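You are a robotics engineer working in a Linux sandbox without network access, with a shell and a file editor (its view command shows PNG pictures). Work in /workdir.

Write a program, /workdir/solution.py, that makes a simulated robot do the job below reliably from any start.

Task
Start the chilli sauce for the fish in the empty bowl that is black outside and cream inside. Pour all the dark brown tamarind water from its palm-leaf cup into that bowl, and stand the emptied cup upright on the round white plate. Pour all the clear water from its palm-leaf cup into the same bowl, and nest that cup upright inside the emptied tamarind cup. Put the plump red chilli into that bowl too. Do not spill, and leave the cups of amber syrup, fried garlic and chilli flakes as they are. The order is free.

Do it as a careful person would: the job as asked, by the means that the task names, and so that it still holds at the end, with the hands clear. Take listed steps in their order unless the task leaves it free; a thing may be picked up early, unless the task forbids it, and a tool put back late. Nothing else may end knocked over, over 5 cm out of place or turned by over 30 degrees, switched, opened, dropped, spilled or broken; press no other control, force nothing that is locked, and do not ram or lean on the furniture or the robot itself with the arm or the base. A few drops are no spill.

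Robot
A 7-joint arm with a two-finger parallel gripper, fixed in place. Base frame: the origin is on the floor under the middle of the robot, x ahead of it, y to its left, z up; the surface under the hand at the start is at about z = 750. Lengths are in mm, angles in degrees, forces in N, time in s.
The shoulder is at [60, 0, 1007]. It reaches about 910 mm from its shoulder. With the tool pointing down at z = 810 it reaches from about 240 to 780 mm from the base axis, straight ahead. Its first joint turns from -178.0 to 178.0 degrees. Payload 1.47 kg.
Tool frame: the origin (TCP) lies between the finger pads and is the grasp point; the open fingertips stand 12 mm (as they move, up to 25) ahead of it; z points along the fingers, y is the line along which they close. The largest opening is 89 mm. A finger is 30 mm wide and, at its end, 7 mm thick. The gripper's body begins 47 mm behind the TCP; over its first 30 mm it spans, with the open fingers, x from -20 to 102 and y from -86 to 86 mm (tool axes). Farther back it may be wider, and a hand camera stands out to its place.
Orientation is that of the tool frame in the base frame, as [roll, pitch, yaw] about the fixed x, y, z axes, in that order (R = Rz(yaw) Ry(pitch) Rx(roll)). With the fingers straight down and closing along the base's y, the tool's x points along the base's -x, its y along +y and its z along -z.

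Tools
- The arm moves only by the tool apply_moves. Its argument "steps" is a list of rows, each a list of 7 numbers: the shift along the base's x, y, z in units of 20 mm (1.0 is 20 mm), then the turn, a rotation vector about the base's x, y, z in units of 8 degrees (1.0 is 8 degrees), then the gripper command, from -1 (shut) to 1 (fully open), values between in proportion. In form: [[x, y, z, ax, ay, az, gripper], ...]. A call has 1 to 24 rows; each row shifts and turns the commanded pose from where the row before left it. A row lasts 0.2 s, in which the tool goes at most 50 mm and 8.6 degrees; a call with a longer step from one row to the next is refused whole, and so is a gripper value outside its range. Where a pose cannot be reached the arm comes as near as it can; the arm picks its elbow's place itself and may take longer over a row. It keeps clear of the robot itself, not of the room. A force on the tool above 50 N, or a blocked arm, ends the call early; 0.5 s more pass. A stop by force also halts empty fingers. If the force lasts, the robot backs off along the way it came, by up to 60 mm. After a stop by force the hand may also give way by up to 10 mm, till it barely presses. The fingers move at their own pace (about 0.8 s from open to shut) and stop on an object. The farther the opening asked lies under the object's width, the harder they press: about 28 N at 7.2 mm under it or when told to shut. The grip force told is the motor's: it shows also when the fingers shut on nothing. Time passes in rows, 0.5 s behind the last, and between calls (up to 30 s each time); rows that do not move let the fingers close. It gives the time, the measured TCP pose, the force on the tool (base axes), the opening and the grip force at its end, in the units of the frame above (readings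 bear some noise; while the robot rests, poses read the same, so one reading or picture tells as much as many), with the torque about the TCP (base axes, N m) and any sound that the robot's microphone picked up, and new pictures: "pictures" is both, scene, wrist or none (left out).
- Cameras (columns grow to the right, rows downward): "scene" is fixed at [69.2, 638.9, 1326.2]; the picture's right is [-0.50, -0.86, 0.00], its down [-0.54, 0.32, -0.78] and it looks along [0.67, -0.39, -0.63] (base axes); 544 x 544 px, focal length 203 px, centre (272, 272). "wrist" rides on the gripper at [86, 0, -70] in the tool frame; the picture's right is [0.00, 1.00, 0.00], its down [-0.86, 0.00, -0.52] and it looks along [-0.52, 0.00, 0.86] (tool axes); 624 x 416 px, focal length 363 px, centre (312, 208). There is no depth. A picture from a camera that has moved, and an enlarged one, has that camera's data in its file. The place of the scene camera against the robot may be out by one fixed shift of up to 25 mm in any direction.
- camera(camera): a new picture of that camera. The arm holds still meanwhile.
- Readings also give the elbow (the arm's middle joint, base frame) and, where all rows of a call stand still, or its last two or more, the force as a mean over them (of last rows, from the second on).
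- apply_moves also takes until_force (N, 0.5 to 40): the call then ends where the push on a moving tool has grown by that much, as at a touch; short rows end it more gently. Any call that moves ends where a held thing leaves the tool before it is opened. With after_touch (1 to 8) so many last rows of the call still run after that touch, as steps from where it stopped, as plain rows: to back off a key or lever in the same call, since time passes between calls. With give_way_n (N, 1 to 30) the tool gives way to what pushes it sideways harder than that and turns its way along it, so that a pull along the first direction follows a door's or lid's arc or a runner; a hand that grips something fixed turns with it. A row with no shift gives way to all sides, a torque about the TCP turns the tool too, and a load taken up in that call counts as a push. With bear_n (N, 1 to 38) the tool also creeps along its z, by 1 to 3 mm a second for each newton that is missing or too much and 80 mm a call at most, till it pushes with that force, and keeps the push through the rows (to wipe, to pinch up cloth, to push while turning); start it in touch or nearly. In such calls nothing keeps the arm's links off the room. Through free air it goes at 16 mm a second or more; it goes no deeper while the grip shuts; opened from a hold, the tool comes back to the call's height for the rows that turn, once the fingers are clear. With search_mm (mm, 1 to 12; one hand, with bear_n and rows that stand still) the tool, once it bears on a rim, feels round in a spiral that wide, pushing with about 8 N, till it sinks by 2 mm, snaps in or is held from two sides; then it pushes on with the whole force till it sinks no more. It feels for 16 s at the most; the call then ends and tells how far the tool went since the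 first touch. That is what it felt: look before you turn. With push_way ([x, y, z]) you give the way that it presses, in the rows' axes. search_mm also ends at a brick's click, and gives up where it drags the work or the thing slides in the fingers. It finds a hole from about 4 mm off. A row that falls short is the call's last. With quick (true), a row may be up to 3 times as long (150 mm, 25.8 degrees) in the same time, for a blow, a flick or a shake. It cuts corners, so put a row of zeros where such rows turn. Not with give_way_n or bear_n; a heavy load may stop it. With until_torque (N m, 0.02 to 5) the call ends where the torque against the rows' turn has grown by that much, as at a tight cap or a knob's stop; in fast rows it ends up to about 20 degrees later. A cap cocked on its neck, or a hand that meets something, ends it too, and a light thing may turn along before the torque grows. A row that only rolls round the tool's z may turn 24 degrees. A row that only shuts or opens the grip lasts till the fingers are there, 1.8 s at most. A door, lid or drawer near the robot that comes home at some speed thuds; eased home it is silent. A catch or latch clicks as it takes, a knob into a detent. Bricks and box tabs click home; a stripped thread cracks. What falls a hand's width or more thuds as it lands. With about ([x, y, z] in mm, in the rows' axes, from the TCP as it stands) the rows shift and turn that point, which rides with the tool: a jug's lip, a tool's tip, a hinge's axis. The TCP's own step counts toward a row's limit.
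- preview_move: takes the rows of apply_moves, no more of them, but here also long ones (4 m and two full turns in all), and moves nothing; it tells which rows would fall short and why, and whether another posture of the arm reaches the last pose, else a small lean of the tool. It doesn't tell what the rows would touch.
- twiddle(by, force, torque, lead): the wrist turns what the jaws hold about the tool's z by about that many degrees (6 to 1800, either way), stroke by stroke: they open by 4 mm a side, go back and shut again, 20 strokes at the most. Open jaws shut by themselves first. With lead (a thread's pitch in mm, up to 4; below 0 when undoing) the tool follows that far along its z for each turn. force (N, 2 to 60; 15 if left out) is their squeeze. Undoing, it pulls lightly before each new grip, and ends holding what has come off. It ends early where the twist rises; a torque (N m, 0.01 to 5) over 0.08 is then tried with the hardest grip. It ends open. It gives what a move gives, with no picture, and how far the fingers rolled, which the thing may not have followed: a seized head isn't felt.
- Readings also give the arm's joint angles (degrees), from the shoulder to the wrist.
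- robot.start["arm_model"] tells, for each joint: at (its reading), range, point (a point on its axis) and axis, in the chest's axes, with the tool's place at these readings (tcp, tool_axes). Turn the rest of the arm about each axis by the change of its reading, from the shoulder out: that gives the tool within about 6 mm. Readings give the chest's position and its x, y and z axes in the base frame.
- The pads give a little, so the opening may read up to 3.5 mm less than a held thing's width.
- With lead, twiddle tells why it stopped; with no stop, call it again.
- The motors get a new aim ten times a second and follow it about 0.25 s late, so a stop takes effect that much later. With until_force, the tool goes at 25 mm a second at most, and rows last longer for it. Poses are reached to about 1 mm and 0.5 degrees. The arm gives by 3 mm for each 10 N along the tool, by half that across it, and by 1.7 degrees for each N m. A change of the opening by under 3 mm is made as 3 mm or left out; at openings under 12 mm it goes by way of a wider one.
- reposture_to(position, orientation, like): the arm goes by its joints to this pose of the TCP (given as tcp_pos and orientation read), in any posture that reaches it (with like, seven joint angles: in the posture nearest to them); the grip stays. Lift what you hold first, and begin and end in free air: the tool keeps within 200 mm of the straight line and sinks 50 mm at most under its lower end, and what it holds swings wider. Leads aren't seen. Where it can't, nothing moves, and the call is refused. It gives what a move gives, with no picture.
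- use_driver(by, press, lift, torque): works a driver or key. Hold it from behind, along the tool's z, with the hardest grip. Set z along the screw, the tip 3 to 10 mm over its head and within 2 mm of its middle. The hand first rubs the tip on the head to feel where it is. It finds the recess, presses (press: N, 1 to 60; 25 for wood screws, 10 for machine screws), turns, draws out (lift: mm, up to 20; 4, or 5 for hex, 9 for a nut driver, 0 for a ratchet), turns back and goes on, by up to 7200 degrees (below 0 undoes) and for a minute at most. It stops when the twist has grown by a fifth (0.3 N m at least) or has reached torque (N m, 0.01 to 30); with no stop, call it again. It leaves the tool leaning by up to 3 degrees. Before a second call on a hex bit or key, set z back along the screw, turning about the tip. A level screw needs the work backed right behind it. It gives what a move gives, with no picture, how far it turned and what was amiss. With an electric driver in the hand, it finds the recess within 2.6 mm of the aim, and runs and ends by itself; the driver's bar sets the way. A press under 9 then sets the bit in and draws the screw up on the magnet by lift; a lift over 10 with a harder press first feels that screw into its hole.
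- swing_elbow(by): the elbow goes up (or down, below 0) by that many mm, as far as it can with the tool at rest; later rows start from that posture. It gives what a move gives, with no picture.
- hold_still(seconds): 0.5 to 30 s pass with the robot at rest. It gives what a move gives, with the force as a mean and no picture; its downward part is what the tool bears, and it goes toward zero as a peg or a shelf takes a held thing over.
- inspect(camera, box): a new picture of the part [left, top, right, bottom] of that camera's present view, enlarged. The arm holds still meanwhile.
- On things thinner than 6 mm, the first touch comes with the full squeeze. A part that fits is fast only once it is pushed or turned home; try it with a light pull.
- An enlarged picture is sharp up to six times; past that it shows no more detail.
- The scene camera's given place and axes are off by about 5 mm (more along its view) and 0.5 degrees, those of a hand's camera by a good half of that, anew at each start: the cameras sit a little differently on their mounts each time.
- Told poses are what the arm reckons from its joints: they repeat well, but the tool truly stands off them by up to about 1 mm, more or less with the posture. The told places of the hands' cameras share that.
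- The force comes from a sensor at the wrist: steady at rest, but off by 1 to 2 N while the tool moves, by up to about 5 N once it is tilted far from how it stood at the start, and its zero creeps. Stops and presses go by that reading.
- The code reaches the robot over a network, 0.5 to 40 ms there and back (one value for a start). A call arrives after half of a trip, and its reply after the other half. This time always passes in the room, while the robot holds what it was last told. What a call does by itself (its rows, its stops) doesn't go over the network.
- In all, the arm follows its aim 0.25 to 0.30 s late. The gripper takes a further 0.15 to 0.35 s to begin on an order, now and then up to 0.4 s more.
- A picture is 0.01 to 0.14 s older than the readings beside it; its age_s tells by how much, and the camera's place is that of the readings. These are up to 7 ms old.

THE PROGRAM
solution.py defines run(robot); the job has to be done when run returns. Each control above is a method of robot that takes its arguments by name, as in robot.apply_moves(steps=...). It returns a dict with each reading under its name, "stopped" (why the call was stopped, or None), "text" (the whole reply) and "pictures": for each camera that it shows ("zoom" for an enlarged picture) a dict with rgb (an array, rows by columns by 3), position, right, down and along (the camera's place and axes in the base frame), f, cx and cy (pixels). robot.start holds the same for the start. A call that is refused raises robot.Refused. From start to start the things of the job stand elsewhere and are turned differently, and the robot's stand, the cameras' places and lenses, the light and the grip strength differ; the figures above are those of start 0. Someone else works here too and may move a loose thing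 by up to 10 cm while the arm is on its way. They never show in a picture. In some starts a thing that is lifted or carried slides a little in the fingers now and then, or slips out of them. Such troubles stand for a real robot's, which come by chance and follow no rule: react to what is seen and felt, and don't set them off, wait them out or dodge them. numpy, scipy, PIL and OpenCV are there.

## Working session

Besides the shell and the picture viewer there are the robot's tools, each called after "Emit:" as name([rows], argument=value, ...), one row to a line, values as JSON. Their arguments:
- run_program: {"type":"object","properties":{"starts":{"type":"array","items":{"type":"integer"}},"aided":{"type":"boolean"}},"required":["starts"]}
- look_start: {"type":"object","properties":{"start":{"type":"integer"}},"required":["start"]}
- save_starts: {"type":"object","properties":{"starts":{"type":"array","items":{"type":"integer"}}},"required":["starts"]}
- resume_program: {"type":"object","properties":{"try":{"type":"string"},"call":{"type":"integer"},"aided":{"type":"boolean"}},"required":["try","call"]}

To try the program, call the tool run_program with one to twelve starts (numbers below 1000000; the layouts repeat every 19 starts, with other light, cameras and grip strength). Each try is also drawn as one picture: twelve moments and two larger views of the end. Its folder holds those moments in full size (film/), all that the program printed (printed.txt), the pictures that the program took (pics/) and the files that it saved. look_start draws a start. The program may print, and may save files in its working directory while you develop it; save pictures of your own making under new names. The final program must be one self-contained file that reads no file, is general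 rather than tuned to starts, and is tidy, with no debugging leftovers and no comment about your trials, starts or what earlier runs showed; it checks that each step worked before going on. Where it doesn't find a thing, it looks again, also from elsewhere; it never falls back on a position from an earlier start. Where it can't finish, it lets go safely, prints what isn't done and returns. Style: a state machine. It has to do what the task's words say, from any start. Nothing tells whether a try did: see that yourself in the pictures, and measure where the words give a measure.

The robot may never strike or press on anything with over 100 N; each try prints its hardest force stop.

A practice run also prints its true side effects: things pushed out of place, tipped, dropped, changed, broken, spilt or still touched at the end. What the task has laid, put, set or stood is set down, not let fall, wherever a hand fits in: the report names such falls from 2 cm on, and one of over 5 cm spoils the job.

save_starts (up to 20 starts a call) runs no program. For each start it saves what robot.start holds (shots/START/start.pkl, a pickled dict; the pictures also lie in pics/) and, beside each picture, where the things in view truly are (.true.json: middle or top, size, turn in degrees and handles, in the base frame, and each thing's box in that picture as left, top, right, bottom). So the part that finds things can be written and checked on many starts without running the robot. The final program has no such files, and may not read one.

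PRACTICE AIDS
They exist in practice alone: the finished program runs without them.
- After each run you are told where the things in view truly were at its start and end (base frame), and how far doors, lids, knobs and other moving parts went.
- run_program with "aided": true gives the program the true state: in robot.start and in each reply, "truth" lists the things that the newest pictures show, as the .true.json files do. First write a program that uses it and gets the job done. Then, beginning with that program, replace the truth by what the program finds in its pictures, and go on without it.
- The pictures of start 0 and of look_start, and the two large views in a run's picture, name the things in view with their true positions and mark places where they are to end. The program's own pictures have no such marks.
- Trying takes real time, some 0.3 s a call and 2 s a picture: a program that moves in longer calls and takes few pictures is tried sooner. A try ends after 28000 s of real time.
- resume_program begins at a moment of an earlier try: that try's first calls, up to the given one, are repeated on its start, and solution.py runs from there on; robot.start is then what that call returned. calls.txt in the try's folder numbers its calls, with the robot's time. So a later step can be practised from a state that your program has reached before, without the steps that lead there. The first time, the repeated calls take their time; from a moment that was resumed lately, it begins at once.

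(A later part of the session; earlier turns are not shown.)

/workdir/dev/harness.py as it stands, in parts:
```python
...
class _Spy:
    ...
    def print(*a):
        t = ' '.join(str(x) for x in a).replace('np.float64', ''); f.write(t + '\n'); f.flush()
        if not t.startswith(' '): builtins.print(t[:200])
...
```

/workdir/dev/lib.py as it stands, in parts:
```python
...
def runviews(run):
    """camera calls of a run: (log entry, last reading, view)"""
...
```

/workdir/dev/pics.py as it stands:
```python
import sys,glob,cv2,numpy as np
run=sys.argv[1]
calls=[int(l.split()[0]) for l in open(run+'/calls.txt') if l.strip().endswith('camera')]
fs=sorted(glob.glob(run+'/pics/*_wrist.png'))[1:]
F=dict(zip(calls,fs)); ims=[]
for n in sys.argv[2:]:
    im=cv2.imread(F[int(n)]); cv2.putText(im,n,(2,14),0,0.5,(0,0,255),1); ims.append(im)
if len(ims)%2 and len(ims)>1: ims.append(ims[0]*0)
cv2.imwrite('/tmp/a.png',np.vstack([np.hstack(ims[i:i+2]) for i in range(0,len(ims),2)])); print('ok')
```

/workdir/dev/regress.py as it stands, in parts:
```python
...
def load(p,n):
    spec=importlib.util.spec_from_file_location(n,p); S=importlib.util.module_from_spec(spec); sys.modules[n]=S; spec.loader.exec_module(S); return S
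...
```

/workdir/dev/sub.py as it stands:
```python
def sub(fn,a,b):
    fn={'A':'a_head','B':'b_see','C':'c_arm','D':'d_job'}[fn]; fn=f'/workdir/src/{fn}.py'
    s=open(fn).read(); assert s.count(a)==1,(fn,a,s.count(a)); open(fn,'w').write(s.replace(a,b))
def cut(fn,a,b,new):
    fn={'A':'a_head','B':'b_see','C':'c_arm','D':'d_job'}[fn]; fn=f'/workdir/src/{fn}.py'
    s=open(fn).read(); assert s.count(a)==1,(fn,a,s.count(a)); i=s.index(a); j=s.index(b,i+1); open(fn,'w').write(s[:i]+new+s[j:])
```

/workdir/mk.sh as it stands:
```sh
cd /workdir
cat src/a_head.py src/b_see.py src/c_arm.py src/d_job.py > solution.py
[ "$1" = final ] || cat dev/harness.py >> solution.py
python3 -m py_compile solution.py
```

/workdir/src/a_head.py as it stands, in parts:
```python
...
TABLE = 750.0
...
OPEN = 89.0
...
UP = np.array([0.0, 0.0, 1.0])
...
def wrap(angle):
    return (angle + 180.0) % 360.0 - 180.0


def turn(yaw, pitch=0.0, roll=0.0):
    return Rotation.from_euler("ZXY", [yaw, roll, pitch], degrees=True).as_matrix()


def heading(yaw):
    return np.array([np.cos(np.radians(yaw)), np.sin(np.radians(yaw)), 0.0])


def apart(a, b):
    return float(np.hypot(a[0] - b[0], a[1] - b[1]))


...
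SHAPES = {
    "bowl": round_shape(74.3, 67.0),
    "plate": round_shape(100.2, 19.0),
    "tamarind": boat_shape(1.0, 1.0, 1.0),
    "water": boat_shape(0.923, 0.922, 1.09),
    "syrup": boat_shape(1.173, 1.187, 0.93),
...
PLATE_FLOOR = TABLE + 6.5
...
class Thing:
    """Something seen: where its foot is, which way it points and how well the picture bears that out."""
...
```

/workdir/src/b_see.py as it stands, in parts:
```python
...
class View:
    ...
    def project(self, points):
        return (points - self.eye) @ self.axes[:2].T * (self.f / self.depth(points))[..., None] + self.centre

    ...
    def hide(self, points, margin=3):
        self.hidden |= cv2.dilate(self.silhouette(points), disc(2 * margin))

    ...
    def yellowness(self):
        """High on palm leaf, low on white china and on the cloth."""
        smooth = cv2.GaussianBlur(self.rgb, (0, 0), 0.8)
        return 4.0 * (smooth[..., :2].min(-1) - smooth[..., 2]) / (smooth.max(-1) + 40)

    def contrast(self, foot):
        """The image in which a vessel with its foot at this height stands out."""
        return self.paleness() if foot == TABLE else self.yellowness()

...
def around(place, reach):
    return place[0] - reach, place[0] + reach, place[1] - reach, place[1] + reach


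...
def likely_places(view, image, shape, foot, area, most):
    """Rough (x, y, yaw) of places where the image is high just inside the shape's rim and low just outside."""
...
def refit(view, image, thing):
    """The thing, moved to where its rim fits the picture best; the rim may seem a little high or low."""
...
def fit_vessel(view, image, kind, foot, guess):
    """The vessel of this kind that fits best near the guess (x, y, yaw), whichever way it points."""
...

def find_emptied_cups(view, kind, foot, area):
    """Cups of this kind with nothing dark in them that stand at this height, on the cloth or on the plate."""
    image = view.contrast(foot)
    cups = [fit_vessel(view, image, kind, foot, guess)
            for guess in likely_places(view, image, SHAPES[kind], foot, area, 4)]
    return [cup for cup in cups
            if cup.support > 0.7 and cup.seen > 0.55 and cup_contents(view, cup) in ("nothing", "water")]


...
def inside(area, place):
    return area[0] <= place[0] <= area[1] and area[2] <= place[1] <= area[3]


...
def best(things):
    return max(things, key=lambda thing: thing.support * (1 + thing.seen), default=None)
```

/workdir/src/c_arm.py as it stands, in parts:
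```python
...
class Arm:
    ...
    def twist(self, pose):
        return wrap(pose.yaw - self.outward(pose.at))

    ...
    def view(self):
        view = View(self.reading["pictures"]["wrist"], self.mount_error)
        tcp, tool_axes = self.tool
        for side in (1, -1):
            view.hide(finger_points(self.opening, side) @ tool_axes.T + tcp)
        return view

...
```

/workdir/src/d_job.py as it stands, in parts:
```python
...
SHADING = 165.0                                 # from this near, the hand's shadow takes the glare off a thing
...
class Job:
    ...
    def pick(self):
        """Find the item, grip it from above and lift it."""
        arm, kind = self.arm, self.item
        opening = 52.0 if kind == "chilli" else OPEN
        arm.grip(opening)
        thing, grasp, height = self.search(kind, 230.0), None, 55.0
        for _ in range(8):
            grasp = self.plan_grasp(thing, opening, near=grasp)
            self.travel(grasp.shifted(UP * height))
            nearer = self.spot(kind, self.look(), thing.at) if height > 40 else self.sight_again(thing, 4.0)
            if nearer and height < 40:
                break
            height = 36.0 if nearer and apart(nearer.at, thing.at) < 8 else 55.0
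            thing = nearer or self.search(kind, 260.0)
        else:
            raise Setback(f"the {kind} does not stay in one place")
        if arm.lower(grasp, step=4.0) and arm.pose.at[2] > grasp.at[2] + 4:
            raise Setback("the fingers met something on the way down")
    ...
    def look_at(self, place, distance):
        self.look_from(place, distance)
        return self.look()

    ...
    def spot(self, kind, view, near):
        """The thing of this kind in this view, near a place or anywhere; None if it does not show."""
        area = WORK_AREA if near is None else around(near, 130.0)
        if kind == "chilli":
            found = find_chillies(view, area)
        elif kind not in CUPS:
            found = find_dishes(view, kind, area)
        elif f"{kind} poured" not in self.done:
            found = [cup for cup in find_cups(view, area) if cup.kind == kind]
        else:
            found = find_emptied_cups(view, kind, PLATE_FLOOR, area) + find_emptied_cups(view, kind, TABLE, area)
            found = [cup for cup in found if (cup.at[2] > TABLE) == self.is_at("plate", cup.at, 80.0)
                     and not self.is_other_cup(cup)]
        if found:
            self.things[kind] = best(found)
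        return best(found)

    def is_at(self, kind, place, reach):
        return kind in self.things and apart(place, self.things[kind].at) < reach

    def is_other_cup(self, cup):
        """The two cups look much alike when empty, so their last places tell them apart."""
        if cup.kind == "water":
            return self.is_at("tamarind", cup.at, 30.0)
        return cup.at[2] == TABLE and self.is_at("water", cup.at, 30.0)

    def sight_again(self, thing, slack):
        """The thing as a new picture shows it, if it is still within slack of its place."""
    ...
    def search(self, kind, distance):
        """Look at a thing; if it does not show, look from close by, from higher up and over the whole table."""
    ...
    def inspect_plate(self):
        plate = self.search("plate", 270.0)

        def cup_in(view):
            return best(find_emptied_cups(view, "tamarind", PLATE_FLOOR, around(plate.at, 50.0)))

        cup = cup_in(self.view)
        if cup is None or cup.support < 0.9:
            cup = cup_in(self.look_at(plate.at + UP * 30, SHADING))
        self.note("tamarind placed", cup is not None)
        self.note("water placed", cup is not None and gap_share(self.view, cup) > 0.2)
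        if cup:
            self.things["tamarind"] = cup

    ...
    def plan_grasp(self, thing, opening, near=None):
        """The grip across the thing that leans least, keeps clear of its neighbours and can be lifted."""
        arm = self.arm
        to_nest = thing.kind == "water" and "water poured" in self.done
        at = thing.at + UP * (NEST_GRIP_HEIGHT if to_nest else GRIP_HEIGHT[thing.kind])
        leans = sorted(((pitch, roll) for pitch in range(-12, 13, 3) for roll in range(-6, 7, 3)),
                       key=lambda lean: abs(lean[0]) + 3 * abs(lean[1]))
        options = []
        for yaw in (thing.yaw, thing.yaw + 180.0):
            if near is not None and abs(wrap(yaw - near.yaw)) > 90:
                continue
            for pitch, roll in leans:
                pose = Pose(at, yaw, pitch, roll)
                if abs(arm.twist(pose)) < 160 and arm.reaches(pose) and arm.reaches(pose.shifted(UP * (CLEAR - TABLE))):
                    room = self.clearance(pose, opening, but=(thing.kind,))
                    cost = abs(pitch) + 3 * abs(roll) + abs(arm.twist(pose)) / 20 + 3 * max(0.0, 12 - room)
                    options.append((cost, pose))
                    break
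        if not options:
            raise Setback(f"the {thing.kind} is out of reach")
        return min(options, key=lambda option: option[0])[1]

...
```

View /tmp/b.png

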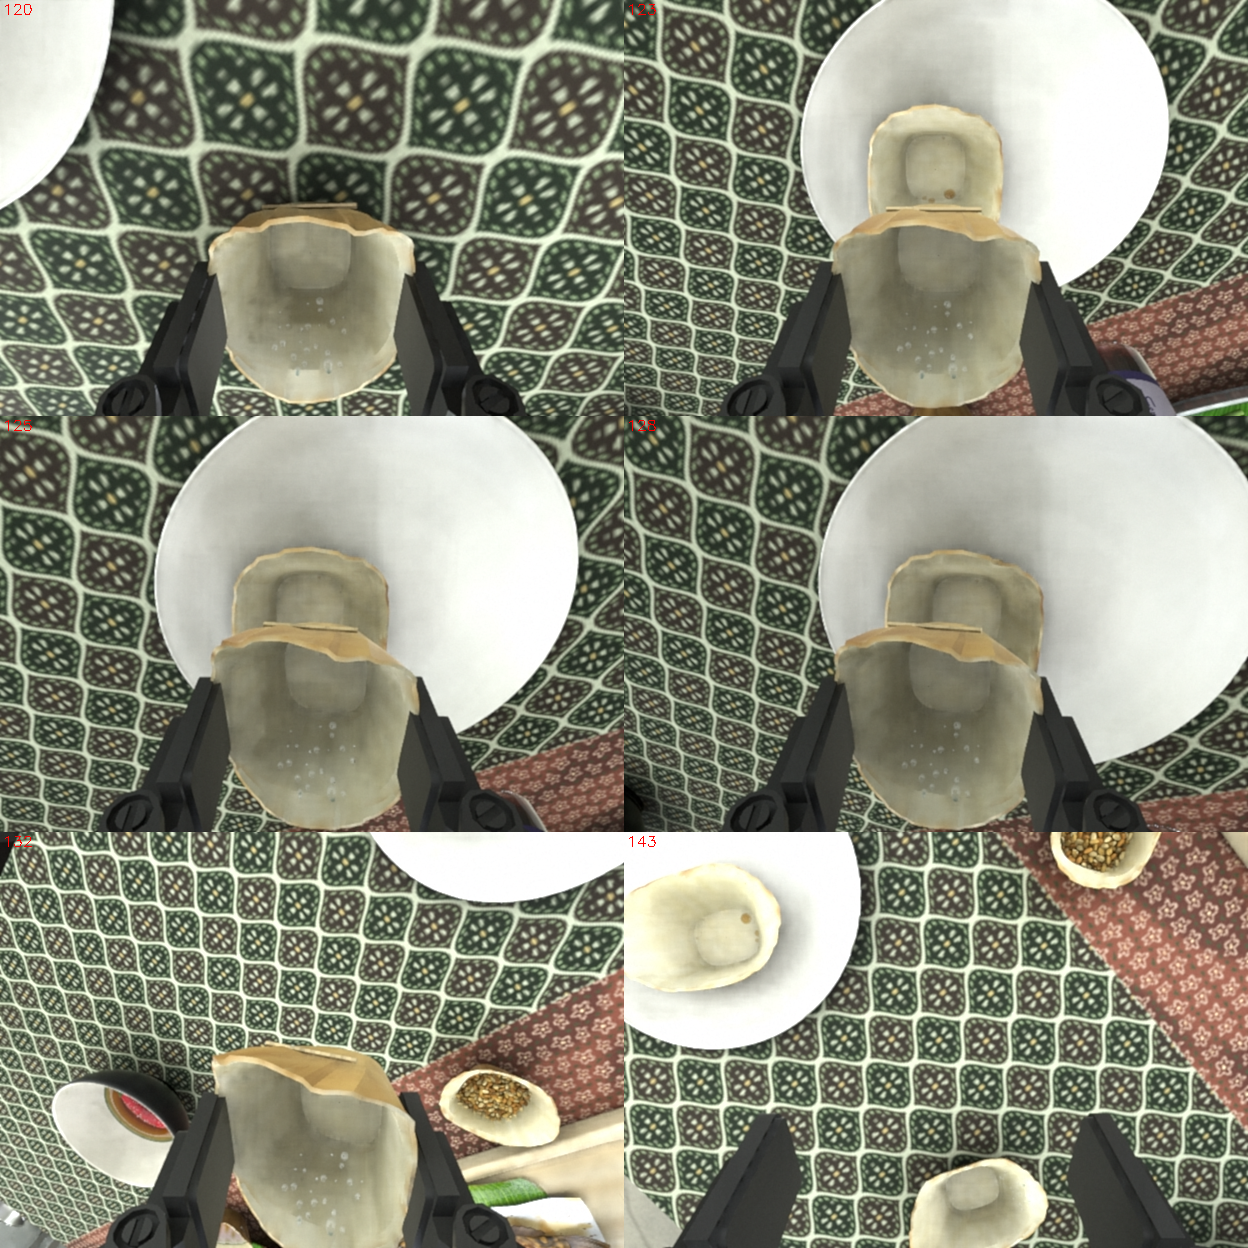

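View /tmp/a.png

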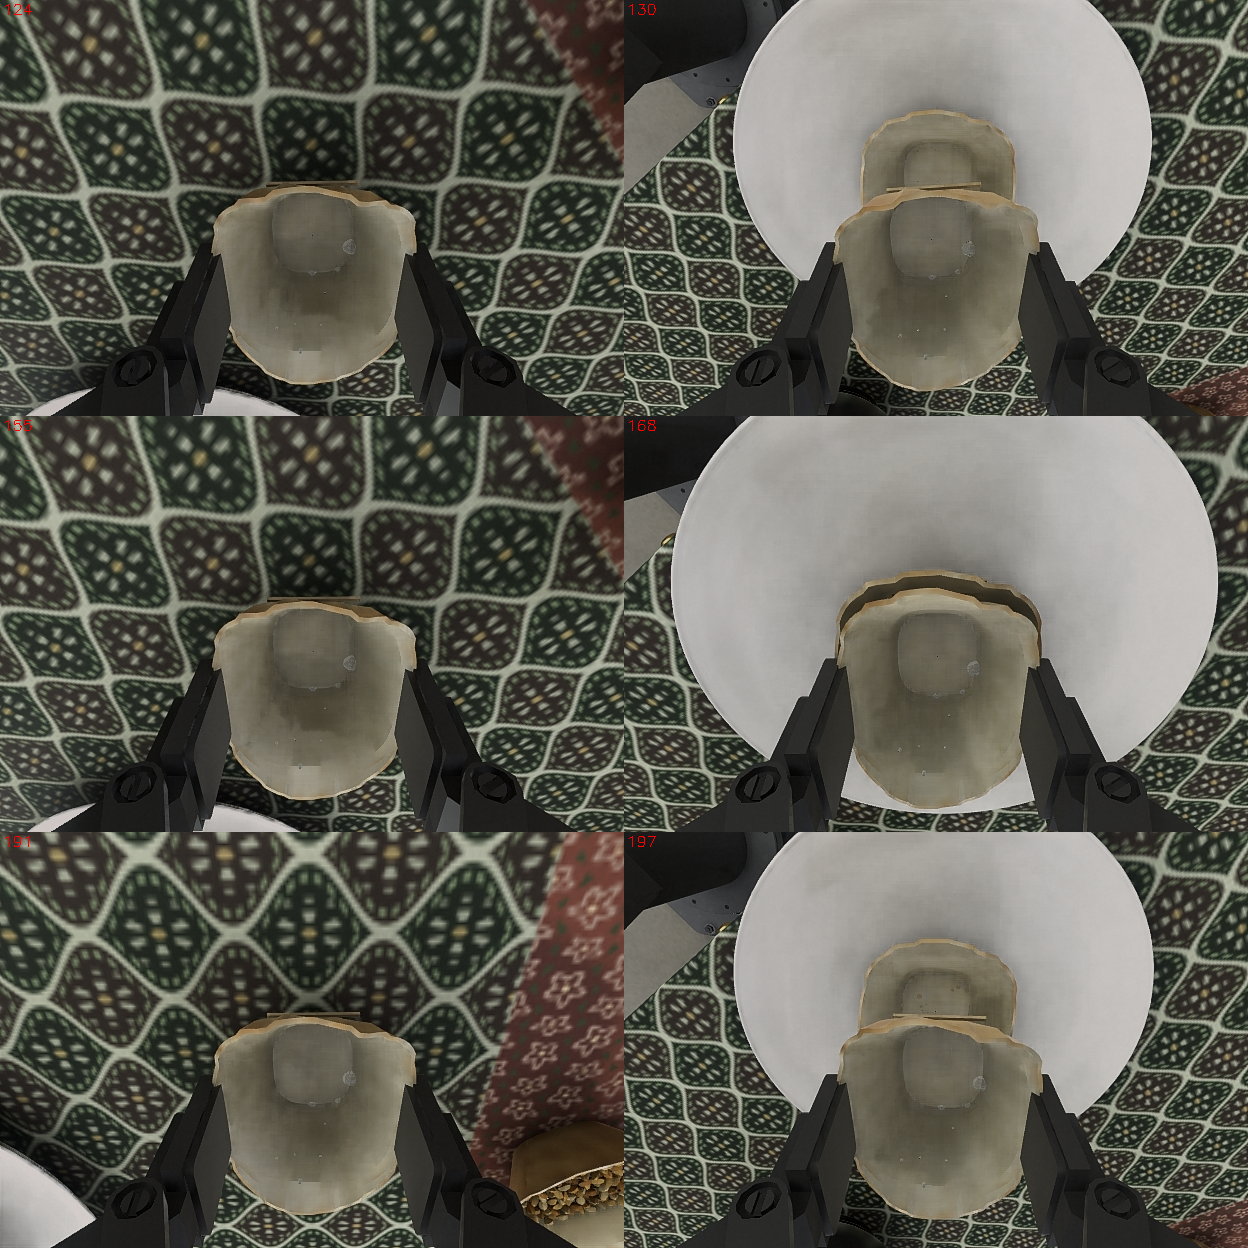

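```bash
cd /workdir && cat > dev/t1.py <<'E'
exec(open('/workdir/dev/lib.py').read())
from multiprocessing import Pool
def boosted(v,gain,top):
    y=v.yellowness()
    return np.maximum(y,np.minimum(gain*y,top))
def one(a):
    run,at,g=a; out=[]
    for e,l,mk in runviews(run):
        if e['n']<60 or e['held'] and e['state']!='nest': continue
        v=mk()
        uv=v.project(np.array([*at[:2],790.]))
        if not(200<uv[0]<420 and 60<uv[1]<260) or v.eye[2]>1060 or v.eye[2]<915: continue
        v.rgb=np.minimum(v.rgb*g,255)
        if e['held']:
            tcp,R=v.tool; ax=R@e['hold'][1].T; p=tcp-ax@e['hold'][0]; rim=SHAPES['water'].rim@turn(e['flip']).T
            v.hide(np.vstack([rim,rim*(0.45,0.55,0)])@ax.T+p,margin=6)
        s='%s g%.2f %3d %s z%4.0f burnt %.2f'%(run[9:],g,e['n'],'H' if e['held'] else ' ',v.eye[2],(v.rgb.min(-1)>250).mean())
        for gain,top in ((1,0),(3,0.4),(6,0.4),(6,0.3)):
            im=boosted(v,gain,top)
            if e['held']: c=refit(v,im,Thing('tamarind',np.array([*at[:2],PLATE_FLOOR]),at[2]))
            else: c=best([fit_vessel(v,im,'tamarind',PLATE_FLOOR,q) for q in likely_places(v,im,SHAPES['tamarind'],PLATE_FLOOR,around(at,50),4)])
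            s+=' | %.2f %4.1f %4.0f'%(c.support,apart(c.at,at),wrap(c.yaw-at[2])) if c else ' |       -       '
        out.append(s)
    return out[:14] if g==1 else out
if __name__=='__main__':
    J=[('runs/074_start20',(406.5,221,122),1),('runs/068_start20',(406.5,221,124),1),('runs/074_start1086',(333,521,-28),1),('runs/074_start1086',(333,521,-28),1.25),('runs/074_start1009',(309,515,-23),1.25),('runs/074_start65',(357,322,139),1.3),('runs/074_start1050',(384,497,-32),1.3),('runs/074_start1093',(380,471,-32),1.8)]
    with Pool(4) as p:
        for o in p.map(one,J): print('\n'.join(o))
E
python3 dev/t1.py
```

```text
start20 g1.00  69   z1044 burnt 0.21 | 0.42 22.1   24 | 0.42 19.3   23 | 0.41 18.2  146 | 0.41 18.2  150
start20 g1.00  71   z 942 burnt 0.37 | 0.45 21.5   22 | 0.47 17.3  -43 | 0.40 14.7  176 | 0.48 21.8  121
start20 g1.00  74   z1012 burnt 0.22 | 0.46 19.0 -133 | 0.43  9.1  -18 | 0.70  0.7    1 | 0.71  1.6    3
start20 g1.00  76   z 949 burnt 0.32 | 0.90  0.3    0 | 0.79  0.8    1 | 0.77  3.2  179 | 0.81  1.7    3
start20 g1.00  82   z1041 burnt 0.17 | 0.47 19.5 -123 | 0.67  0.9    1 | 0.69  1.0    1 | 0.69  1.6    2
start20 g1.00  84   z 948 burnt 0.32 | 0.43 14.4    4 | 0.79  0.5    2 | 0.74  0.7    3 | 0.78  0.9    0
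start20 g1.00  97   z1044 burnt 0.16 | 0.42 13.9    4 | 0.73  2.2    3 | 0.63  3.7 -174 | 0.73  4.6    2
start20 g1.00  99   z 942 burnt 0.34 | 0.44 14.6    5 | 0.78  0.2    1 | 0.74  0.2    2 | 0.79  0.6    2
start20 g1.00 111   z1043 burnt 0.17 | 0.43 19.3   21 | 0.43  8.7  -15 | 0.68  1.4    0 | 0.70  2.0    1
start20 g1.00 113   z 943 burnt 0.34 | 0.44 14.7    4 | 0.80  0.3    1 | 0.76  0.3    2 | 0.82  0.7    2
start20 g1.00 125   z1044 burnt 0.18 | 0.46 20.0 -130 | 0.39 17.2  123 | 0.43 16.6  127 | 0.44 16.8  160
start20 g1.00 127   z 942 burnt 0.36 | 0.44 18.7  129 | 0.41 14.4  177 | 0.40  9.1 -169 | 0.44 21.0   21
start20 g1.00 139   z1043 burnt 0.17 | 0.46 18.9 -131 | 0.47  7.7  167 | 0.74  1.2    1 | 0.73  1.6    1
start20 g1.00 141   z 942 burnt 0.35 | 0.47 18.3  128 | 0.81  0.2    1 | 0.79  0.3    1 | 0.81  0.4    2
start20 g1.00  69   z1044 burnt 0.21 | 0.40 16.8  144 | 0.40 19.2 -136 | 0.40 20.0  108 | 0.39 17.0  139
start20 g1.00  72   z1012 burnt 0.21 | 0.45 17.4  130 | 0.75  0.6   -1 | 0.75  1.3    2 | 0.77  1.9    1
start20 g1.00 151   z1042 burnt 0.18 | 0.46 20.1 -131 | 0.45 17.7  123 | 0.39 15.6  145 | 0.43 21.8   20
start20 g1.00 215   z1044 burnt 0.18 | 0.46 20.3 -131 | 0.43 16.6  144 | 0.44 16.9  124 | 0.47 16.7  125
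start20 g1.00 283   z1044 burnt 0.18 | 0.42 18.8  121 | 0.45  8.8  -16 | 0.72  1.0    0 | 0.71  1.7    1
start20 g1.00 295   z1043 burnt 0.18 | 0.45 19.5 -132 | 0.44 20.5   96 | 0.41 10.2  163 | 0.46 17.3  -43
start20 g1.00 307   z1043 burnt 0.17 | 0.47 18.9 -131 | 0.43  9.4  -17 | 0.71  1.4    1 | 0.71  2.5    2
start20 g1.00 319   z1044 burnt 0.17 | 0.47 18.7 -132 | 0.45  9.0  -15 | 0.71  1.5    1 | 0.71  2.1    1
start20 g1.00 331   z1043 burnt 0.18 | 0.45 15.5  171 | 0.45 17.4  126 | 0.68  1.1    0 | 0.43 14.3  136
start20 g1.00 343   z1044 burnt 0.19 | 0.46 19.7   53 | 0.43 16.4  145 | 0.43 16.2  145 | 0.43 16.0  146
start20 g1.00 355   z1044 burnt 0.19 | 0.43 20.7 -130 | 0.38 18.2  123 | 0.42 16.3  144 | 0.46 20.5 -131
start20 g1.00 367   z1044 burnt 0.20 | 0.43 20.7 -130 | 0.42 16.7  143 | 0.41 16.6  143 | 0.44 15.6  136
start20 g1.00 379   z1043 burnt 0.17 | 0.46 18.8  112 | 0.75  1.5    1 | 0.72  1.7    0 | 0.73  3.2    4
start20 g1.00 391   z1043 burnt 0.21 | 0.40 21.2 -129 | 0.38 18.7   22 | 0.40 17.4  142 | 0.42 17.9  153
start1086 g1.00  70   z1049 burnt 0.00 | 0.97  0.9    0 | 0.95  0.9    1 | 0.94  0.8    1 | 0.94  0.8    1
start1086 g1.00 119 H z 953 burnt 0.00 | 0.97  2.0    0 | 0.97  1.8    1 | 0.97  1.8    1 | 0.97  1.6    1
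start1086 g1.00 121 H z 922 burnt 0.00 | 0.98  2.7   -2 | 0.96  2.8   -3 | 0.95  2.8   -3 | 0.97  3.0   -4
start1086 g1.00 122 H z 922 burnt 0.00 | 0.98  2.7   -2 | 0.96  2.8   -3 | 0.96  2.7   -3 | 0.97  3.2   -4
start1086 g1.00 135   z1049 burnt 0.00 | 0.97  1.4    0 | 0.96  1.3    1 | 0.95  1.3    1 | 0.91  1.6   -2
start1086 g1.00 139   z1048 burnt 0.02 | 0.97  1.6    0 | 0.95  1.6    0 | 0.95  1.6    1 | 0.92  1.9   -2
start1086 g1.25  70   z1049 burnt 0.12 | 0.97  0.9    0 | 0.95  0.9    1 | 0.94  0.8    1 | 0.94  0.7    0
start1086 g1.25 119 H z 953 burnt 0.06 | 0.97  2.0    0 | 0.97  1.8    0 | 0.97  1.8    0 | 0.97  1.7   -0
start1086 g1.25 121 H z 922 burnt 0.10 | 0.98  2.7   -2 | 0.96  2.7   -3 | 0.95  2.8   -3 | 0.97  3.1   -4
start1086 g1.25 122 H z 922 burnt 0.00 | 0.98  2.7   -2 | 0.96  2.9   -3 | 0.96  2.7   -3 | 0.97  3.2   -5
start1086 g1.25 135   z1049 burnt 0.12 | 0.97  1.4    0 | 0.96  1.3    1 | 0.95  1.2    1 | 0.90  2.0 -180
start1086 g1.25 139   z1048 burnt 0.16 | 0.97  1.6    1 | 0.95  1.6    1 | 0.95  1.6    1 | 0.91  1.9   -2
start1009 g1.25  81   z1052 burnt 0.14 | 0.97  0.3   -2 | 0.80  1.9  174 | 0.60 14.9 -176 | 0.56 14.0 -167
start1009 g1.25 129 H z 954 burnt 0.19 | 0.98  1.8   -3 | 0.95  2.0   -3 | 0.95  2.5   -3 | 0.97  2.2   -3
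start1009 g1.25 131 H z 925 burnt 0.21 | 0.98  2.6   -5 | 0.96  2.9   -5 | 0.96  3.1   -3 | 0.97  2.9   -4
start1009 g1.25 132 H z 925 burnt 0.20 | 0.98  2.4   -4 | 0.96  2.8   -5 | 0.96  2.9   -4 | 0.96  2.8   -4
start1009 g1.25 145   z1051 burnt 0.14 | 0.97  0.7   -1 | 0.87  1.3   -2 | 0.53 16.1 -176 | 0.58 16.3 -163
start1009 g1.25 149   z1051 burnt 0.15 | 0.97  0.7   -1 | 0.85  1.0  178 | 0.75  3.5    8 | 0.89  0.7   -1
start65 g1.30  76   z1049 burnt 0.22 | 0.44 21.2 -134 | 0.41 20.8  103 | 0.40 20.5  108 | 0.43 20.7  107
start65 g1.30 124 H z 958 burnt 0.25 | 0.93  2.0   -0 | 0.63  3.0   -2 | 0.66  2.9   10 | 0.74  1.8    3
start65 g1.30 126 H z 927 burnt 0.34 | 0.96  2.6   -2 | 0.75  1.1   -1 | 0.76  1.3   -1 | 0.75  3.4  -15
start65 g1.30 127 H z 927 burnt 0.29 | 0.98  2.6   -2 | 0.97  2.7   -1 | 0.94  2.9   -2 | 0.97  2.9   -2
start65 g1.30 140   z1049 burnt 0.21 | 0.43 16.1   58 | 0.87  1.7    1 | 0.82  2.2    2 | 0.89  1.4   -1
start65 g1.30 144   z1050 burnt 0.19 | 0.93  0.9    1 | 0.94  1.8    1 | 0.85  2.0    1 | 0.93  1.4    1
start1050 g1.30 111   z1057 burnt 0.14 | 0.95  1.3   -0 | 0.96  1.1   -0 | 0.95  1.1   -0 | 0.95  1.1   -0
start1050 g1.30 159 H z 958 burnt 0.19 | 0.94  1.4   -1 | 0.95  1.8   -0 | 0.89  2.1   -2 | 0.94  1.5   -2
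start1050 g1.30 161 H z 929 burnt 0.28 | 0.95  0.8    1 | 0.93  1.3   -1 | 0.91  1.1   -0 | 0.96  1.0   -1
start1050 g1.30 162 H z 929 burnt 0.26 | 0.95  1.4   -2 | 0.94  1.3   -1 | 0.91  1.1   -0 | 0.95  0.9   -0
start1050 g1.30 175   z1058 burnt 0.17 | 0.46 17.3  -15 | 0.96  0.8   -0 | 0.95  0.9   -0 | 0.92  0.9   -2
start1050 g1.30 179   z1056 burnt 0.14 | 0.97  0.6   -0 | 0.95  0.7   -0 | 0.95  0.8    0 | 0.93  2.1  178
start1093 g1.80  69   z1048 burnt 0.21 | 0.41 20.3   59 | 0.35 17.3 -124 | 0.35 16.7 -126 | 0.40 19.0   57
start1093 g1.80 121 H z 952 burnt 0.27 | 0.87  0.4   -7 | 0.94  3.8   -3 | 0.91  4.2   -3 | 0.90  4.3   -3
start1093 g1.80 123 H z 922 burnt 0.34 | 0.93  1.1   -4 | 0.94  2.9   -4 | 0.94  3.2   -3 | 0.85  1.6  -18
start1093 g1.80 124 H z 922 burnt 0.39 | 0.93  0.6   -5 | 0.93  1.7   -3 | 0.92  2.0   -3 | 0.91  2.1   -3
start1093 g1.80 137   z1048 burnt 0.24 | 0.36 131.9  -22 | 0.35 24.4 -137 | 0.37 23.9 -134 | 0.37 132.3  -20
start1093 g1.80 141   z1049 burnt 0.21 | 0.43 24.9 -121 | 0.42 18.9  161 | 0.96  0.7   -0 | 0.42 20.4  -28
```

```bash
cd /workdir && python3 - <<'E'
exec(open('dev/sub.py').read())
cut('B','def find_emptied_cups(','    return [cup for cup in cups','''def find_emptied_cups(view, kind, foot, area, last):
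    """Cups of this kind with nothing dark in them that stand at this height, on the cloth or on the plate.

    The last sight of the cup, if there is one, is a further place to look, as glare may leave its rim faint.
    """
    image = view.contrast(foot)
    guesses = likely_places(view, image, SHAPES[kind], foot, area, 4)
    if last and last.at[2] == foot and inside(area, last.at):
        guesses.append((*last.at[:2], last.yaw))
    cups = [fit_vessel(view, image, kind, foot, guess) for guess in guesses]
''')
sub('D','''            found = find_emptied_cups(view, kind, PLATE_FLOOR, area) + find_emptied_cups(view, kind, TABLE, area)
            found = [cup for cup in found if (cup.at[2] > TABLE) == self.is_at("plate", cup.at, 80.0)
                     and not self.is_other_cup(cup)]
''','''            found = [cup for foot in (PLATE_FLOOR, TABLE)
                     for cup in find_emptied_cups(view, kind, foot, area, self.things.get(kind))
                     if (foot > TABLE) == self.is_at("plate", cup.at, 80.0) and not self.is_other_cup(cup)]
''')
sub('D','''        plate = self.search("plate", 270.0)

        def cup_in(view):
            return best(find_emptied_cups(view, "tamarind", PLATE_FLOOR, around(plate.at, 50.0)))
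''','''        plate = self.search("plate", 270.0)
        last = self.things.get("tamarind")

        def cup_in(view):
            return best(find_emptied_cups(view, "tamarind", PLATE_FLOOR, around(plate.at, 50.0), last))
''')
sub('D','''        thing, grasp, height = self.search(kind, 230.0), None, 55.0
''','''        thing, grasp, height = self.search(kind, 230.0), None, 55.0
''')
sub('D','''        opening = 52.0 if kind == "chilli" else OPEN
''','''        opening, slack = (52.0, 8.0) if kind == "chilli" else (OPEN, 4.0)
''')
sub('D','self.sight_again(thing, 4.0)','self.sight_again(thing, slack)')
E
grep -n "if cup is None or" -B3 -A8 src/d_job.py
```

```text
424-            return best(find_emptied_cups(view, "tamarind", PLATE_FLOOR, around(plate.at, 50.0), last))
425-
426-        cup = cup_in(self.view)
427:        if cup is None or cup.support < 0.9:
428-            cup = cup_in(self.look_at(plate.at + UP * 30, SHADING))
429-        self.note("tamarind placed", cup is not None)
430-        self.note("water placed", cup is not None and gap_share(self.view, cup) > 0.2)
431-        if cup:
432-            self.things["tamarind"] = cup
433-
434-    def note(self, goal, holds):
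435-        (self.done.add if holds else self.done.discard)(goal)
```

```bash
cd /workdir && python3 - <<'E'
exec(open('dev/sub.py').read())
sub('D','''            cup = cup_in(self.look_at(plate.at + UP * 30, SHADING))
''','''            cup = cup_in(self.look_at(plate.at + UP * 30, SHADING)) or cup
''')
sub('D','''                    cost = abs(pitch) + 3 * abs(roll) + abs(arm.twist(pose)) / 20 + 3 * max(0.0, 12 - room)
                    options.append((cost, pose))
''','''                    cost = abs(pitch) + 3 * abs(roll) + abs(arm.twist(pose)) / 20 + 3 * max(0.0, 12 - room)
                    behind_bowl = self.is_at("bowl", at - heading(yaw) * 50, 76.0)
                    options.append((cost + 10 * behind_bowl, pose))
''')
sub('D','''"""The grip across the thing that leans least, keeps clear of its neighbours and can be lifted."""''','''"""The grip across the thing that leans least, keeps clear of its neighbours, has it in view and lifts it."""''')
E
sh mk.sh; awk 'length>120' src/*.py
```

```text
(no output)
```

Emit:
run_program(starts=[20,1050,1001,1066,1078,1043,1013,1074])

```text
start 20: the program ran to its end; ended at 234 s after 152 calls; force stops 0; side effects: none; picture: runs/075_start20/film.png
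truly, at the start (base frame, mm): tamarind cup middle [620.0, 214.0, 772.0], turned 5.0 degrees; cereal bowl middle [321.0, -62.0, 784.0], turned -139.0 degrees; side plate middle [405.0, 219.0, 760.0], turned 116.0 degrees; water cup middle [542.0, 16.0, 774.0], turned 175.0 degrees; plump red chilli middle [592.0, -196.0, 759.0], turned -4.0 degrees
truly, at the end (base frame, mm): tamarind cup middle [407.0, 221.0, 778.0], turned 123.0 degrees; cereal bowl middle [321.0, -62.0, 784.0], turned -139.0 degrees; side plate middle [405.0, 219.0, 760.0], turned 116.0 degrees; water cup middle [408.0, 221.0, 786.0], turned 123.0 degrees; plump red chilli middle [324.0, -64.0, 772.0], turned -6.0 degrees; cap middle [637.0, 521.0, 1034.0], turned -90.0 degrees; garlic cup middle [626.0, 370.0, 770.0], turned 28.0 degrees; palm syrup cup middle [662.0, -46.0, 770.0], turned -110.0 degrees; small banana leaf middle [772.0, 255.0, 771.0], its own corners [[715.0, 347.0, 775.0], [714.0, 170.0, 774.0], [828.0, 165.0, 770.0], [838.0, 341.0, 770.0]], 100% lying open

start 1050: the program ran to its end; ended at 227 s after 139 calls; force stops 0; side effects: none; picture: runs/075_start1050/film.png
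truly, at the start (base frame, mm): tamarind cup middle [621.0, 347.0, 772.0], turned -72.0 degrees; cereal bowl middle [424.0, 76.0, 784.0], turned -5.0 degrees; side plate middle [383.0, 495.0, 760.0], turned -116.0 degrees; water cup middle [615.0, 221.0, 774.0], turned -169.0 degrees; plump red chilli middle [278.0, 29.0, 759.0], turned 169.0 degrees
truly, at the end (base frame, mm): tamarind cup middle [386.0, 496.0, 778.0], turned -31.0 degrees; cereal bowl middle [424.0, 76.0, 784.0], turned -5.0 degrees; side plate middle [383.0, 495.0, 760.0], turned -116.0 degrees; water cup middle [385.0, 496.0, 786.0], turned -32.0 degrees; plump red chilli middle [420.0, 76.0, 772.0], turned -173.0 degrees; palm syrup cup middle [662.0, 54.0, 770.0], turned -110.0 degrees

start 1001: the program ran to its end; ended at 271 s after 173 calls; force stops 0; side effects: none; picture: runs/075_start1001/film.png
truly, at the start (base frame, mm): tamarind cup middle [512.0, 340.0, 772.0], turned -90.0 degrees; cereal bowl middle [433.0, 134.0, 784.0], turned -91.0 degrees; side plate middle [306.0, 334.0, 760.0], turned 86.0 degrees; water cup middle [549.0, -58.0, 774.0], turned -105.0 degrees; plump red chilli middle [392.0, -138.0, 759.0], turned 166.0 degrees; cap middle [637.0, 521.0, 1034.0], turned -90.0 degrees
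truly, at the end (base frame, mm): tamarind cup middle [303.0, 335.0, 778.0], turned -36.0 degrees; cereal bowl middle [432.0, 134.0, 784.0], turned -91.0 degrees; side plate middle [306.0, 334.0, 760.0], turned 86.0 degrees; water cup middle [303.0, 335.0, 786.0], turned -36.0 degrees; plump red chilli middle [429.0, 133.0, 771.0], turned -160.0 degrees; cap middle [637.0, 521.0, 1034.0], turned -90.0 degrees; garlic cup middle [626.0, 370.0, 770.0], turned 28.0 degrees; palm syrup cup middle [662.0, -46.0, 770.0], turned -110.0 degrees; small banana leaf middle [772.0, 255.0, 771.0], its own corners [[715.0, 347.0, 775.0], [714.0, 170.0, 774.0], [828.0, 165.0, 770.0], [838.0, 341.0, 770.0]], 100% lying open

start 1066: the program ran to its end; ended at 233 s after 141 calls; force stops 0; side effects: none; picture: runs/075_start1066/film.png
truly, at the start (base frame, mm): tamarind cup middle [574.0, 274.0, 772.0], turned 153.0 degrees; cereal bowl middle [327.0, 159.0, 784.0], turned 151.0 degrees; side plate middle [309.0, 516.0, 760.0], turned 42.0 degrees; water cup middle [522.0, 136.0, 774.0], turned -27.0 degrees; plump red chilli middle [558.0, -259.0, 759.0], turned -98.0 degrees; palm syrup cup middle [662.0, 4.0, 770.0], turned -110.0 degrees
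truly, at the end (base frame, mm): tamarind cup middle [308.0, 517.0, 778.0], turned -23.0 degrees; cereal bowl middle [327.0, 159.0, 784.0], turned 151.0 degrees; side plate middle [309.0, 516.0, 760.0], turned 42.0 degrees; water cup middle [308.0, 517.0, 786.0], turned -25.0 degrees; plump red chilli middle [330.0, 160.0, 771.0], turned 36.0 degrees; palm syrup cup middle [662.0, 4.0, 770.0], turned -110.0 degrees; cap middle [637.0, 571.0, 1034.0], turned -90.0 degrees

start 1078: the program ran to its end; ended at 265 s after 159 calls; force stops 0; side effects: none; picture: runs/075_start1078/film.png
truly, at the start (base frame, mm): tamarind cup middle [597.0, 355.0, 772.0], turned 175.0 degrees; cereal bowl middle [378.0, 112.0, 784.0], turned -16.0 degrees; side plate middle [376.0, 445.0, 760.0], turned -143.0 degrees; water cup middle [573.0, 226.0, 774.0], turned -66.0 degrees; plump red chilli middle [590.0, -156.0, 759.0], turned 123.0 degrees
truly, at the end (base frame, mm): tamarind cup middle [377.0, 444.0, 778.0], turned -34.0 degrees; cereal bowl middle [377.0, 111.0, 784.0], turned -17.0 degrees; side plate middle [376.0, 445.0, 760.0], turned -143.0 degrees; water cup middle [522.0, 231.0, 774.0], turned -63.0 degrees; plump red chilli middle [374.0, 112.0, 771.0], turned -165.0 degrees; palm syrup cup middle [662.0, 54.0, 770.0], turned -110.0 degrees
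park: there is no free place on the table
park: there is no free place on the table
park: there is no free place on the table
Not done: the water cup is not nested in the tamarind cup.
Not done: the water cup was not seen to come to rest upright.

start 1043: the program ran to its end; ended at 228 s after 140 calls; force stops 0; side effects: none; picture: runs/075_start1043/film.png
truly, at the start (base frame, mm): tamarind cup middle [575.0, 254.0, 772.0], turned -170.0 degrees; cereal bowl middle [441.0, -83.0, 784.0], turned 102.0 degrees; side plate middle [396.0, 482.0, 760.0], turned -112.0 degrees; water cup middle [621.0, 146.0, 774.0], turned 172.0 degrees; plump red chilli middle [278.0, -183.0, 759.0], turned -49.0 degrees; cap middle [637.0, 521.0, 1034.0], turned -90.0 degrees; fish sauce bottle middle [637.0, 521.0, 895.0], turned -90.0 degrees
truly, at the end (base frame, mm): tamarind cup middle [394.0, 484.0, 778.0], turned -34.0 degrees; cereal bowl middle [441.0, -83.0, 784.0], turned 102.0 degrees; side plate middle [396.0, 482.0, 760.0], turned -112.0 degrees; water cup middle [393.0, 485.0, 786.0], turned -35.0 degrees; plump red chilli middle [444.0, -84.0, 771.0], turned -7.0 degrees; garlic cup middle [626.0, 370.0, 770.0], turned 28.0 degrees; palm syrup cup middle [662.0, -46.0, 770.0], turned -110.0 degrees; small banana leaf middle [772.0, 255.0, 771.0], its own corners [[715.0, 347.0, 775.0], [714.0, 170.0, 774.0], [828.0, 165.0, 770.0], [838.0, 341.0, 770.0]], 100% lying open

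start 1013: the program ran to its end; ended at 243 s after 150 calls; force stops 0; side effects: none; picture: runs/075_start1013/film.png
truly, at the start (base frame, mm): tamarind cup middle [583.0, 277.0, 772.0], turned 5.0 degrees; cereal bowl middle [340.0, 131.0, 784.0], turned -92.0 degrees; side plate middle [309.0, 350.0, 760.0], turned -1.0 degrees; water cup middle [531.0, -57.0, 774.0], turned 87.0 degrees; plump red chilli middle [373.0, -328.0, 759.0], turned 151.0 degrees
truly, at the end (base frame, mm): tamarind cup middle [312.0, 350.0, 778.0], turned 144.0 degrees; cereal bowl middle [339.0, 131.0, 784.0], turned -91.0 degrees; side plate middle [309.0, 350.0, 760.0], turned -1.0 degrees; water cup middle [312.0, 350.0, 786.0], turned 145.0 degrees; plump red chilli middle [324.0, 127.0, 773.0], turned -158.0 degrees; palm syrup cup middle [662.0, 4.0, 770.0], turned -110.0 degrees; cap middle [637.0, 571.0, 1034.0], turned -90.0 degrees

start 1074: the program ran to its end; ended at 363 s after 222 calls; force stops 0; side effects: none; picture: runs/075_start1074/film.png
truly, at the start (base frame, mm): tamarind cup middle [683.0, 312.0, 772.0], turned -104.0 degrees; cereal bowl middle [480.0, 220.0, 784.0], turned -58.0 degrees; side plate middle [378.0, 468.0, 760.0], turned 159.0 degrees; water cup middle [668.0, 181.0, 774.0], turned -53.0 degrees; plump red chilli middle [393.0, -82.0, 759.0], turned -31.0 degrees; cap middle [687.0, 571.0, 1034.0], turned -90.0 degrees
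truly, at the end (base frame, mm): tamarind cup middle [381.0, 470.0, 778.0], turned -32.0 degrees; cereal bowl middle [480.0, 220.0, 784.0], turned -58.0 degrees; side plate middle [378.0, 468.0, 760.0], turned 159.0 degrees; water cup middle [379.0, 179.0, 782.0], turned 30.0 degrees; plump red chilli middle [483.0, 221.0, 772.0], turned 34.0 degrees; palm syrup cup middle [712.0, 4.0, 770.0], turned -110.0 degrees
pick: the water cannot be found
pick: the water cannot be found
pick: the water cannot be found
pick: the water cannot be found
pick: the water cannot be found
pick: the water cannot be found
Not done: the water cup is not nested in the tamarind cup.
Not done: the water cup was not seen to come to rest upright.
```

```bash
cd /workdir; for s in 1078 1074; do echo "== $s"; sed 's/ t [0-9.]* J.*//' runs/075_start$s/log.txt | tr '\n' ';' | sed 's/;  */; /g; s/sight_again/sa/g; s/tamarind/T/g' | cut -c1-2400; echo; done; grep camera runs/075_start1078/calls.txt | awk '{printf "%s ",$1}'; echo;  grep camera runs/075_start1074/calls.txt | awk '{printf "%s ",$1}'
```

```text
== 1078
 > survey None call 0; > choose None call 8; > pick chilli call 8; spot 11 chilli 1.00 0.93; spot 14 chilli 1.00 1.02; sa 16 chilli 1.00 1.03 0.9; > lay_chilli chilli call 23; sa 25 bowl 0.96 0.71 0.4; sa 27 bowl 1.00 0.66 0.5; spot 33 bowl 1.00 0.79; chilli_shows_in 33 True; > choose chilli call 33; > pick T call 33; spot 36 T 0.97 1.00; spot 39 T 0.95 1.00; sa 41 T 0.95 1.00 0.1; > pour T call 46; sa 48 bowl 0.99 0.59 1.4; sa 50 bowl 1.00 0.40 0.5; holds_liquid 55 False; > stand T call 55; sa 59 plate 0.99 0.42 0.4; sa 61 plate 1.00 0.39 0.2; touch_down 62 0.3; likeness 66 3:0.79; spot 70 plate 0.99 1.00; gap_share 70 0.00 sup 0.98; > choose T call 70; > pick water call 70; spot 73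 water 0.94 1.00; spot 76 water 0.93 1.00; sa 78 water 0.90 1.00 0.5; > pour water call 83; sa 85 bowl 0.98 0.53 1.6; sa 87 bowl 1.00 0.47 0.5; holds_liquid 92 False; > park water call 92; touch_down 99 1.7; likeness 103 3:0.77; > choose water call 105; > pick water call 105; spot 109 water 0.95 1.00; spot 111 water 0.95 1.00; sa 113 water 0.94 1.00 0.2; > nest water call 118; sa 120 T 0.97 0.49 0.4; sa 122 T 0.98 0.43 0.6; likeness 123 1:0.30; > park water call 123;park: there is no free place on the table; > park water call 134;park: there is no free place on the table; > park water call 144;park: there is no free place on the table; > retire water call 154;Not done: the water cup is not nested in the T cup.;Not done: the water cup was not seen to come to rest upright.;

== 1074
 > survey None call 0; > choose None call 8; > pick chilli call 8; spot 11 chilli 1.00 0.88; spot 14 chilli 1.00 0.90; sa 16 chilli 1.00 0.77 2.4; > lay_chilli chilli call 23; sa 25 bowl 0.99 0.71 1.8; sa 27 bowl 1.00 0.67 0.5; spot 33 bowl 1.00 0.81; chilli_shows_in 33 True; > choose chilli call 33; > pick T call 33; spot 36 T 0.96 1.00; spot 39 T 0.96 1.00; sa 41 T 0.95 1.00 0.4; > pour T call 46; sa 48 bowl 1.00 0.59 1.5; sa 50 bowl 1.00 0.41 0.7; holds_liquid 55 False; > stand T call 55; sa 58 plate 0.99 0.43 1.2; sa 60 plate 0.99 0.37 0.4; touch_down 63 2.0; likeness 67 3:0.76; spot 71 plate 0.99 1.00; gap_share 71 0.00 sup 0.97; > choose T call 71; > pick water call 71; spot 74 water 0.93 1.00; spot 77 water 0.91 1.00; sa 79 water 0.93 1.00 0.3; > pour water call 84; sa 86 bowl 0.99 0.54 0.7; sa 88 bowl 1.00 0.46 0.5; holds_liquid 93 False; > park water call 93; touch_down 100 1.0; likeness 104 3:0.76; > choose water call 106; > pick water call 106; spot 110 water 0.92 1.00; spot 112 water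 0.93 1.00; sa 114 water 0.94 1.00 0.2; > nest water call 119; sa 121 T 0.97 0.50 0.4; sa 123 T 0.98 0.44 0.8; likeness 124 1:-0.06; > park water call 124; touch_down 136 3.6; likeness 140 3:0.80; > choose water call 142; > pick water call 142; spot 145 NONE water; spot 147 NONE water; spot 149 NONE water; spot 151 NONE water; spot 153 NONE water; spot 155 NONE water;pick: the water cannot be found; > check water call 156; spot 158 bowl 1.00 1.00; chilli_shows_in 158 True; spot 160 plate 0.99 1.00; gap_share 160 0.00 sup 0.97; > choose water call 160; > pick water call 160; spot 163 NONE water; spot 165 NONE water; spot 167 NONE water;pick: the water cannot be found; > check water call 168; spot 170 bowl 1.00 1.00; chilli_shows_in 170 True; spot 172 plate 0.99 1.00; gap_share 172 0.00 sup 0.97; > choose water call 172; > pick water call 172; spot 175 NONE water; spot 177 NONE water; spot 179 NONE water;pick: the water cannot be found; > check water call 180; spot 182 bowl 0.99 1.00; chilli_shows_in 182 True; spot 184 plate 0.99 1.00; gap_share 184 0.00 sup 0.97; > choose water call 184; > pick water call 184; spot 187 NONE water; spot 189 NONE water; spot 191 NONE water;pick: the water cannot be found; > check water call 192; spot 194 bowl 0.99 1.00; chilli_shows_in 194 True; spot 196 plate 0.99 1.00; gap_share 196 0.00 sup 0.97; > choose water call 196; > pick water 

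1 4 6 8 11 14 16 22 25 27 33 36 39 41 45 48 50 55 59 61 63 66 70 73 76 78 82 85 87 92 94 100 103 109 111 113 117 120 122 123 126 128 130 132 136 138 140 142 146 148 150 152 
1 4 6 8 11 14 16 22 25 27 33 36 39 41 45 48 50 55 58 60 64 67 71 74 77 79 83 86 88 93 95 101 104 110 112 114 118 121 123 124 127 129 131 137 140 145 147 149 151 153 155 158 160 163 165 167 170 172 175 177 179 182 184 187 189 191 194 196 199 201 203 206 208 211 213 215 218 220 
```

```bash
cd /workdir && python3 dev/pics.py runs/075_start1078 94 117 123 126 128 130;cp /tmp/a.png /tmp/b.png; python3 dev/pics.py runs/075_start1074 118 124 131 137 140 145; python3 - <<'E'
import pickle,numpy as np
L=pickle.load(open('runs/075_start1074/log.pkl','rb'))
for e in L[114:145]:
    r=e['reply']
    if 'tcp_pos' in r: print(e['n'],e['state'],r['clock'],r['tcp_pos'],r['orientation'],r['width'],r['grasp_force'],r['contact_force'],r['ft_torque'])
E
```

```text
ok
ok
115 pick 188.8 [554.8, 376.4, 796.4] [179.7, 0.0, 38.3] 88.9 0.0 [0.0, 0.3, 0.1] [-0.06, 0.01, -0.01]
116 pick 189.9 [554.8, 376.4, 796.5] [179.7, 0.0, 38.3] 64.7 0.1 [-0.1, 0.3, 0.0] [-0.06, -0.01, -0.01]
117 pick 191.1 [554.8, 376.5, 796.7] [179.7, 0.0, 38.3] 59.3 24.5 [-0.2, 0.5, 0.5] [-0.07, 0.0, -0.01]
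119 pick 193.6 [554.2, 376.2, 888.4] [179.7, 0.0, 38.3] 58.5 24.0 [0.0, 0.2, -0.2] [-0.04, 0.01, -0.01]
120 nest 196.8 [381.1, 470.6, 883.0] [179.8, -0.1, -32.3] 58.5 24.1 [-0.2, 0.3, 0.2] [-0.04, -0.02, -0.01]
122 nest 198.4 [381.0, 471.2, 853.2] [179.8, -0.1, -32.2] 58.5 23.7 [0.2, 0.1, 0.1] [-0.04, 0.04, 0.0]
125 park 200.0 [380.7, 470.6, 876.9] [179.8, -0.1, -32.2] 58.5 23.9 [-0.1, 0.2, 0.4] [-0.03, 0.0, -0.01]
126 park 203.1 [551.3, 382.7, 970.1] [179.8, 0.3, -50.9] 58.5 24.4 [0.1, 0.1, 0.0] [-0.02, 0.02, 0.0]
128 park 206.9 [323.6, 281.9, 970.3] [179.2, 0.2, -43.5] 58.5 24.2 [0.2, 0.4, -0.1] [-0.07, 0.04, 0.01]
130 park 209.5 [328.3, 157.5, 969.6] [-179.7, -0.4, -61.3] 58.5 23.7 [0.2, 0.1, 0.2] [-0.03, 0.04, 0.0]
132 park 213.2 [379.6, 175.4, 877.1] [179.4, 0.0, 28.5] 58.5 23.7 [0.0, 0.1, -0.2] [-0.01, 0.01, 0.01]
133 park 214.9 [380.0, 174.5, 821.6] [179.9, 0.3, 28.4] 58.5 23.7 [-1.1, -0.4, 1.0] [-0.11, -0.06, -0.03]
134 park 219.5 [380.1, 174.9, 800.3] [179.9, 0.3, 28.4] 58.5 23.9 [-0.4, -0.3, 0.9] [0.01, -0.01, 0.0]
135 park 220.5 [380.2, 174.9, 800.3] [179.9, 0.3, 28.4] 58.5 24.0 [0.0, -0.2, 0.6] [0.0, 0.02, 0.0]
136 park 221.5 [380.2, 174.9, 800.3] [179.9, 0.3, 28.4] 58.5 23.9 [0.0, -0.3, 1.0] [0.02, 0.02, 0.01]
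138 park 223.2 [380.2, 174.9, 800.3] [179.9, 0.3, 28.4] 62.0 0.1 [0.0, 0.0, 0.5] [-0.01, -0.01, 0.0]
139 park 224.3 [380.2, 174.9, 800.3] [179.9, 0.3, 28.4] 78.0 0.0 [0.1, -0.1, 0.7] [0.0, 0.01, 0.0]
141 park 226.1 [380.3, 174.4, 860.0] [179.9, 0.3, 28.4] 78.0 0.0 [-0.2, 0.2, 0.0] [-0.04, -0.02, 0.01]
142 park 227.4 [380.3, 174.5, 860.0] [179.9, 0.3, 28.4] 88.9 0.1 [-0.2, 0.1, 0.0] [-0.04, -0.03, 0.01]
143 pick 228.2 [380.3, 174.5, 860.0] [179.9, 0.3, 28.4] 88.9 0.1 [0.0, 0.2, 0.0] [-0.06, -0.01, 0.0]
144 pick 229.7 [380.0, 175.1, 918.6] [179.6, -4.6, 28.8] 88.9 0.1 [0.0, -0.1, 0.4] [-0.01, 0.0, 0.0]
```

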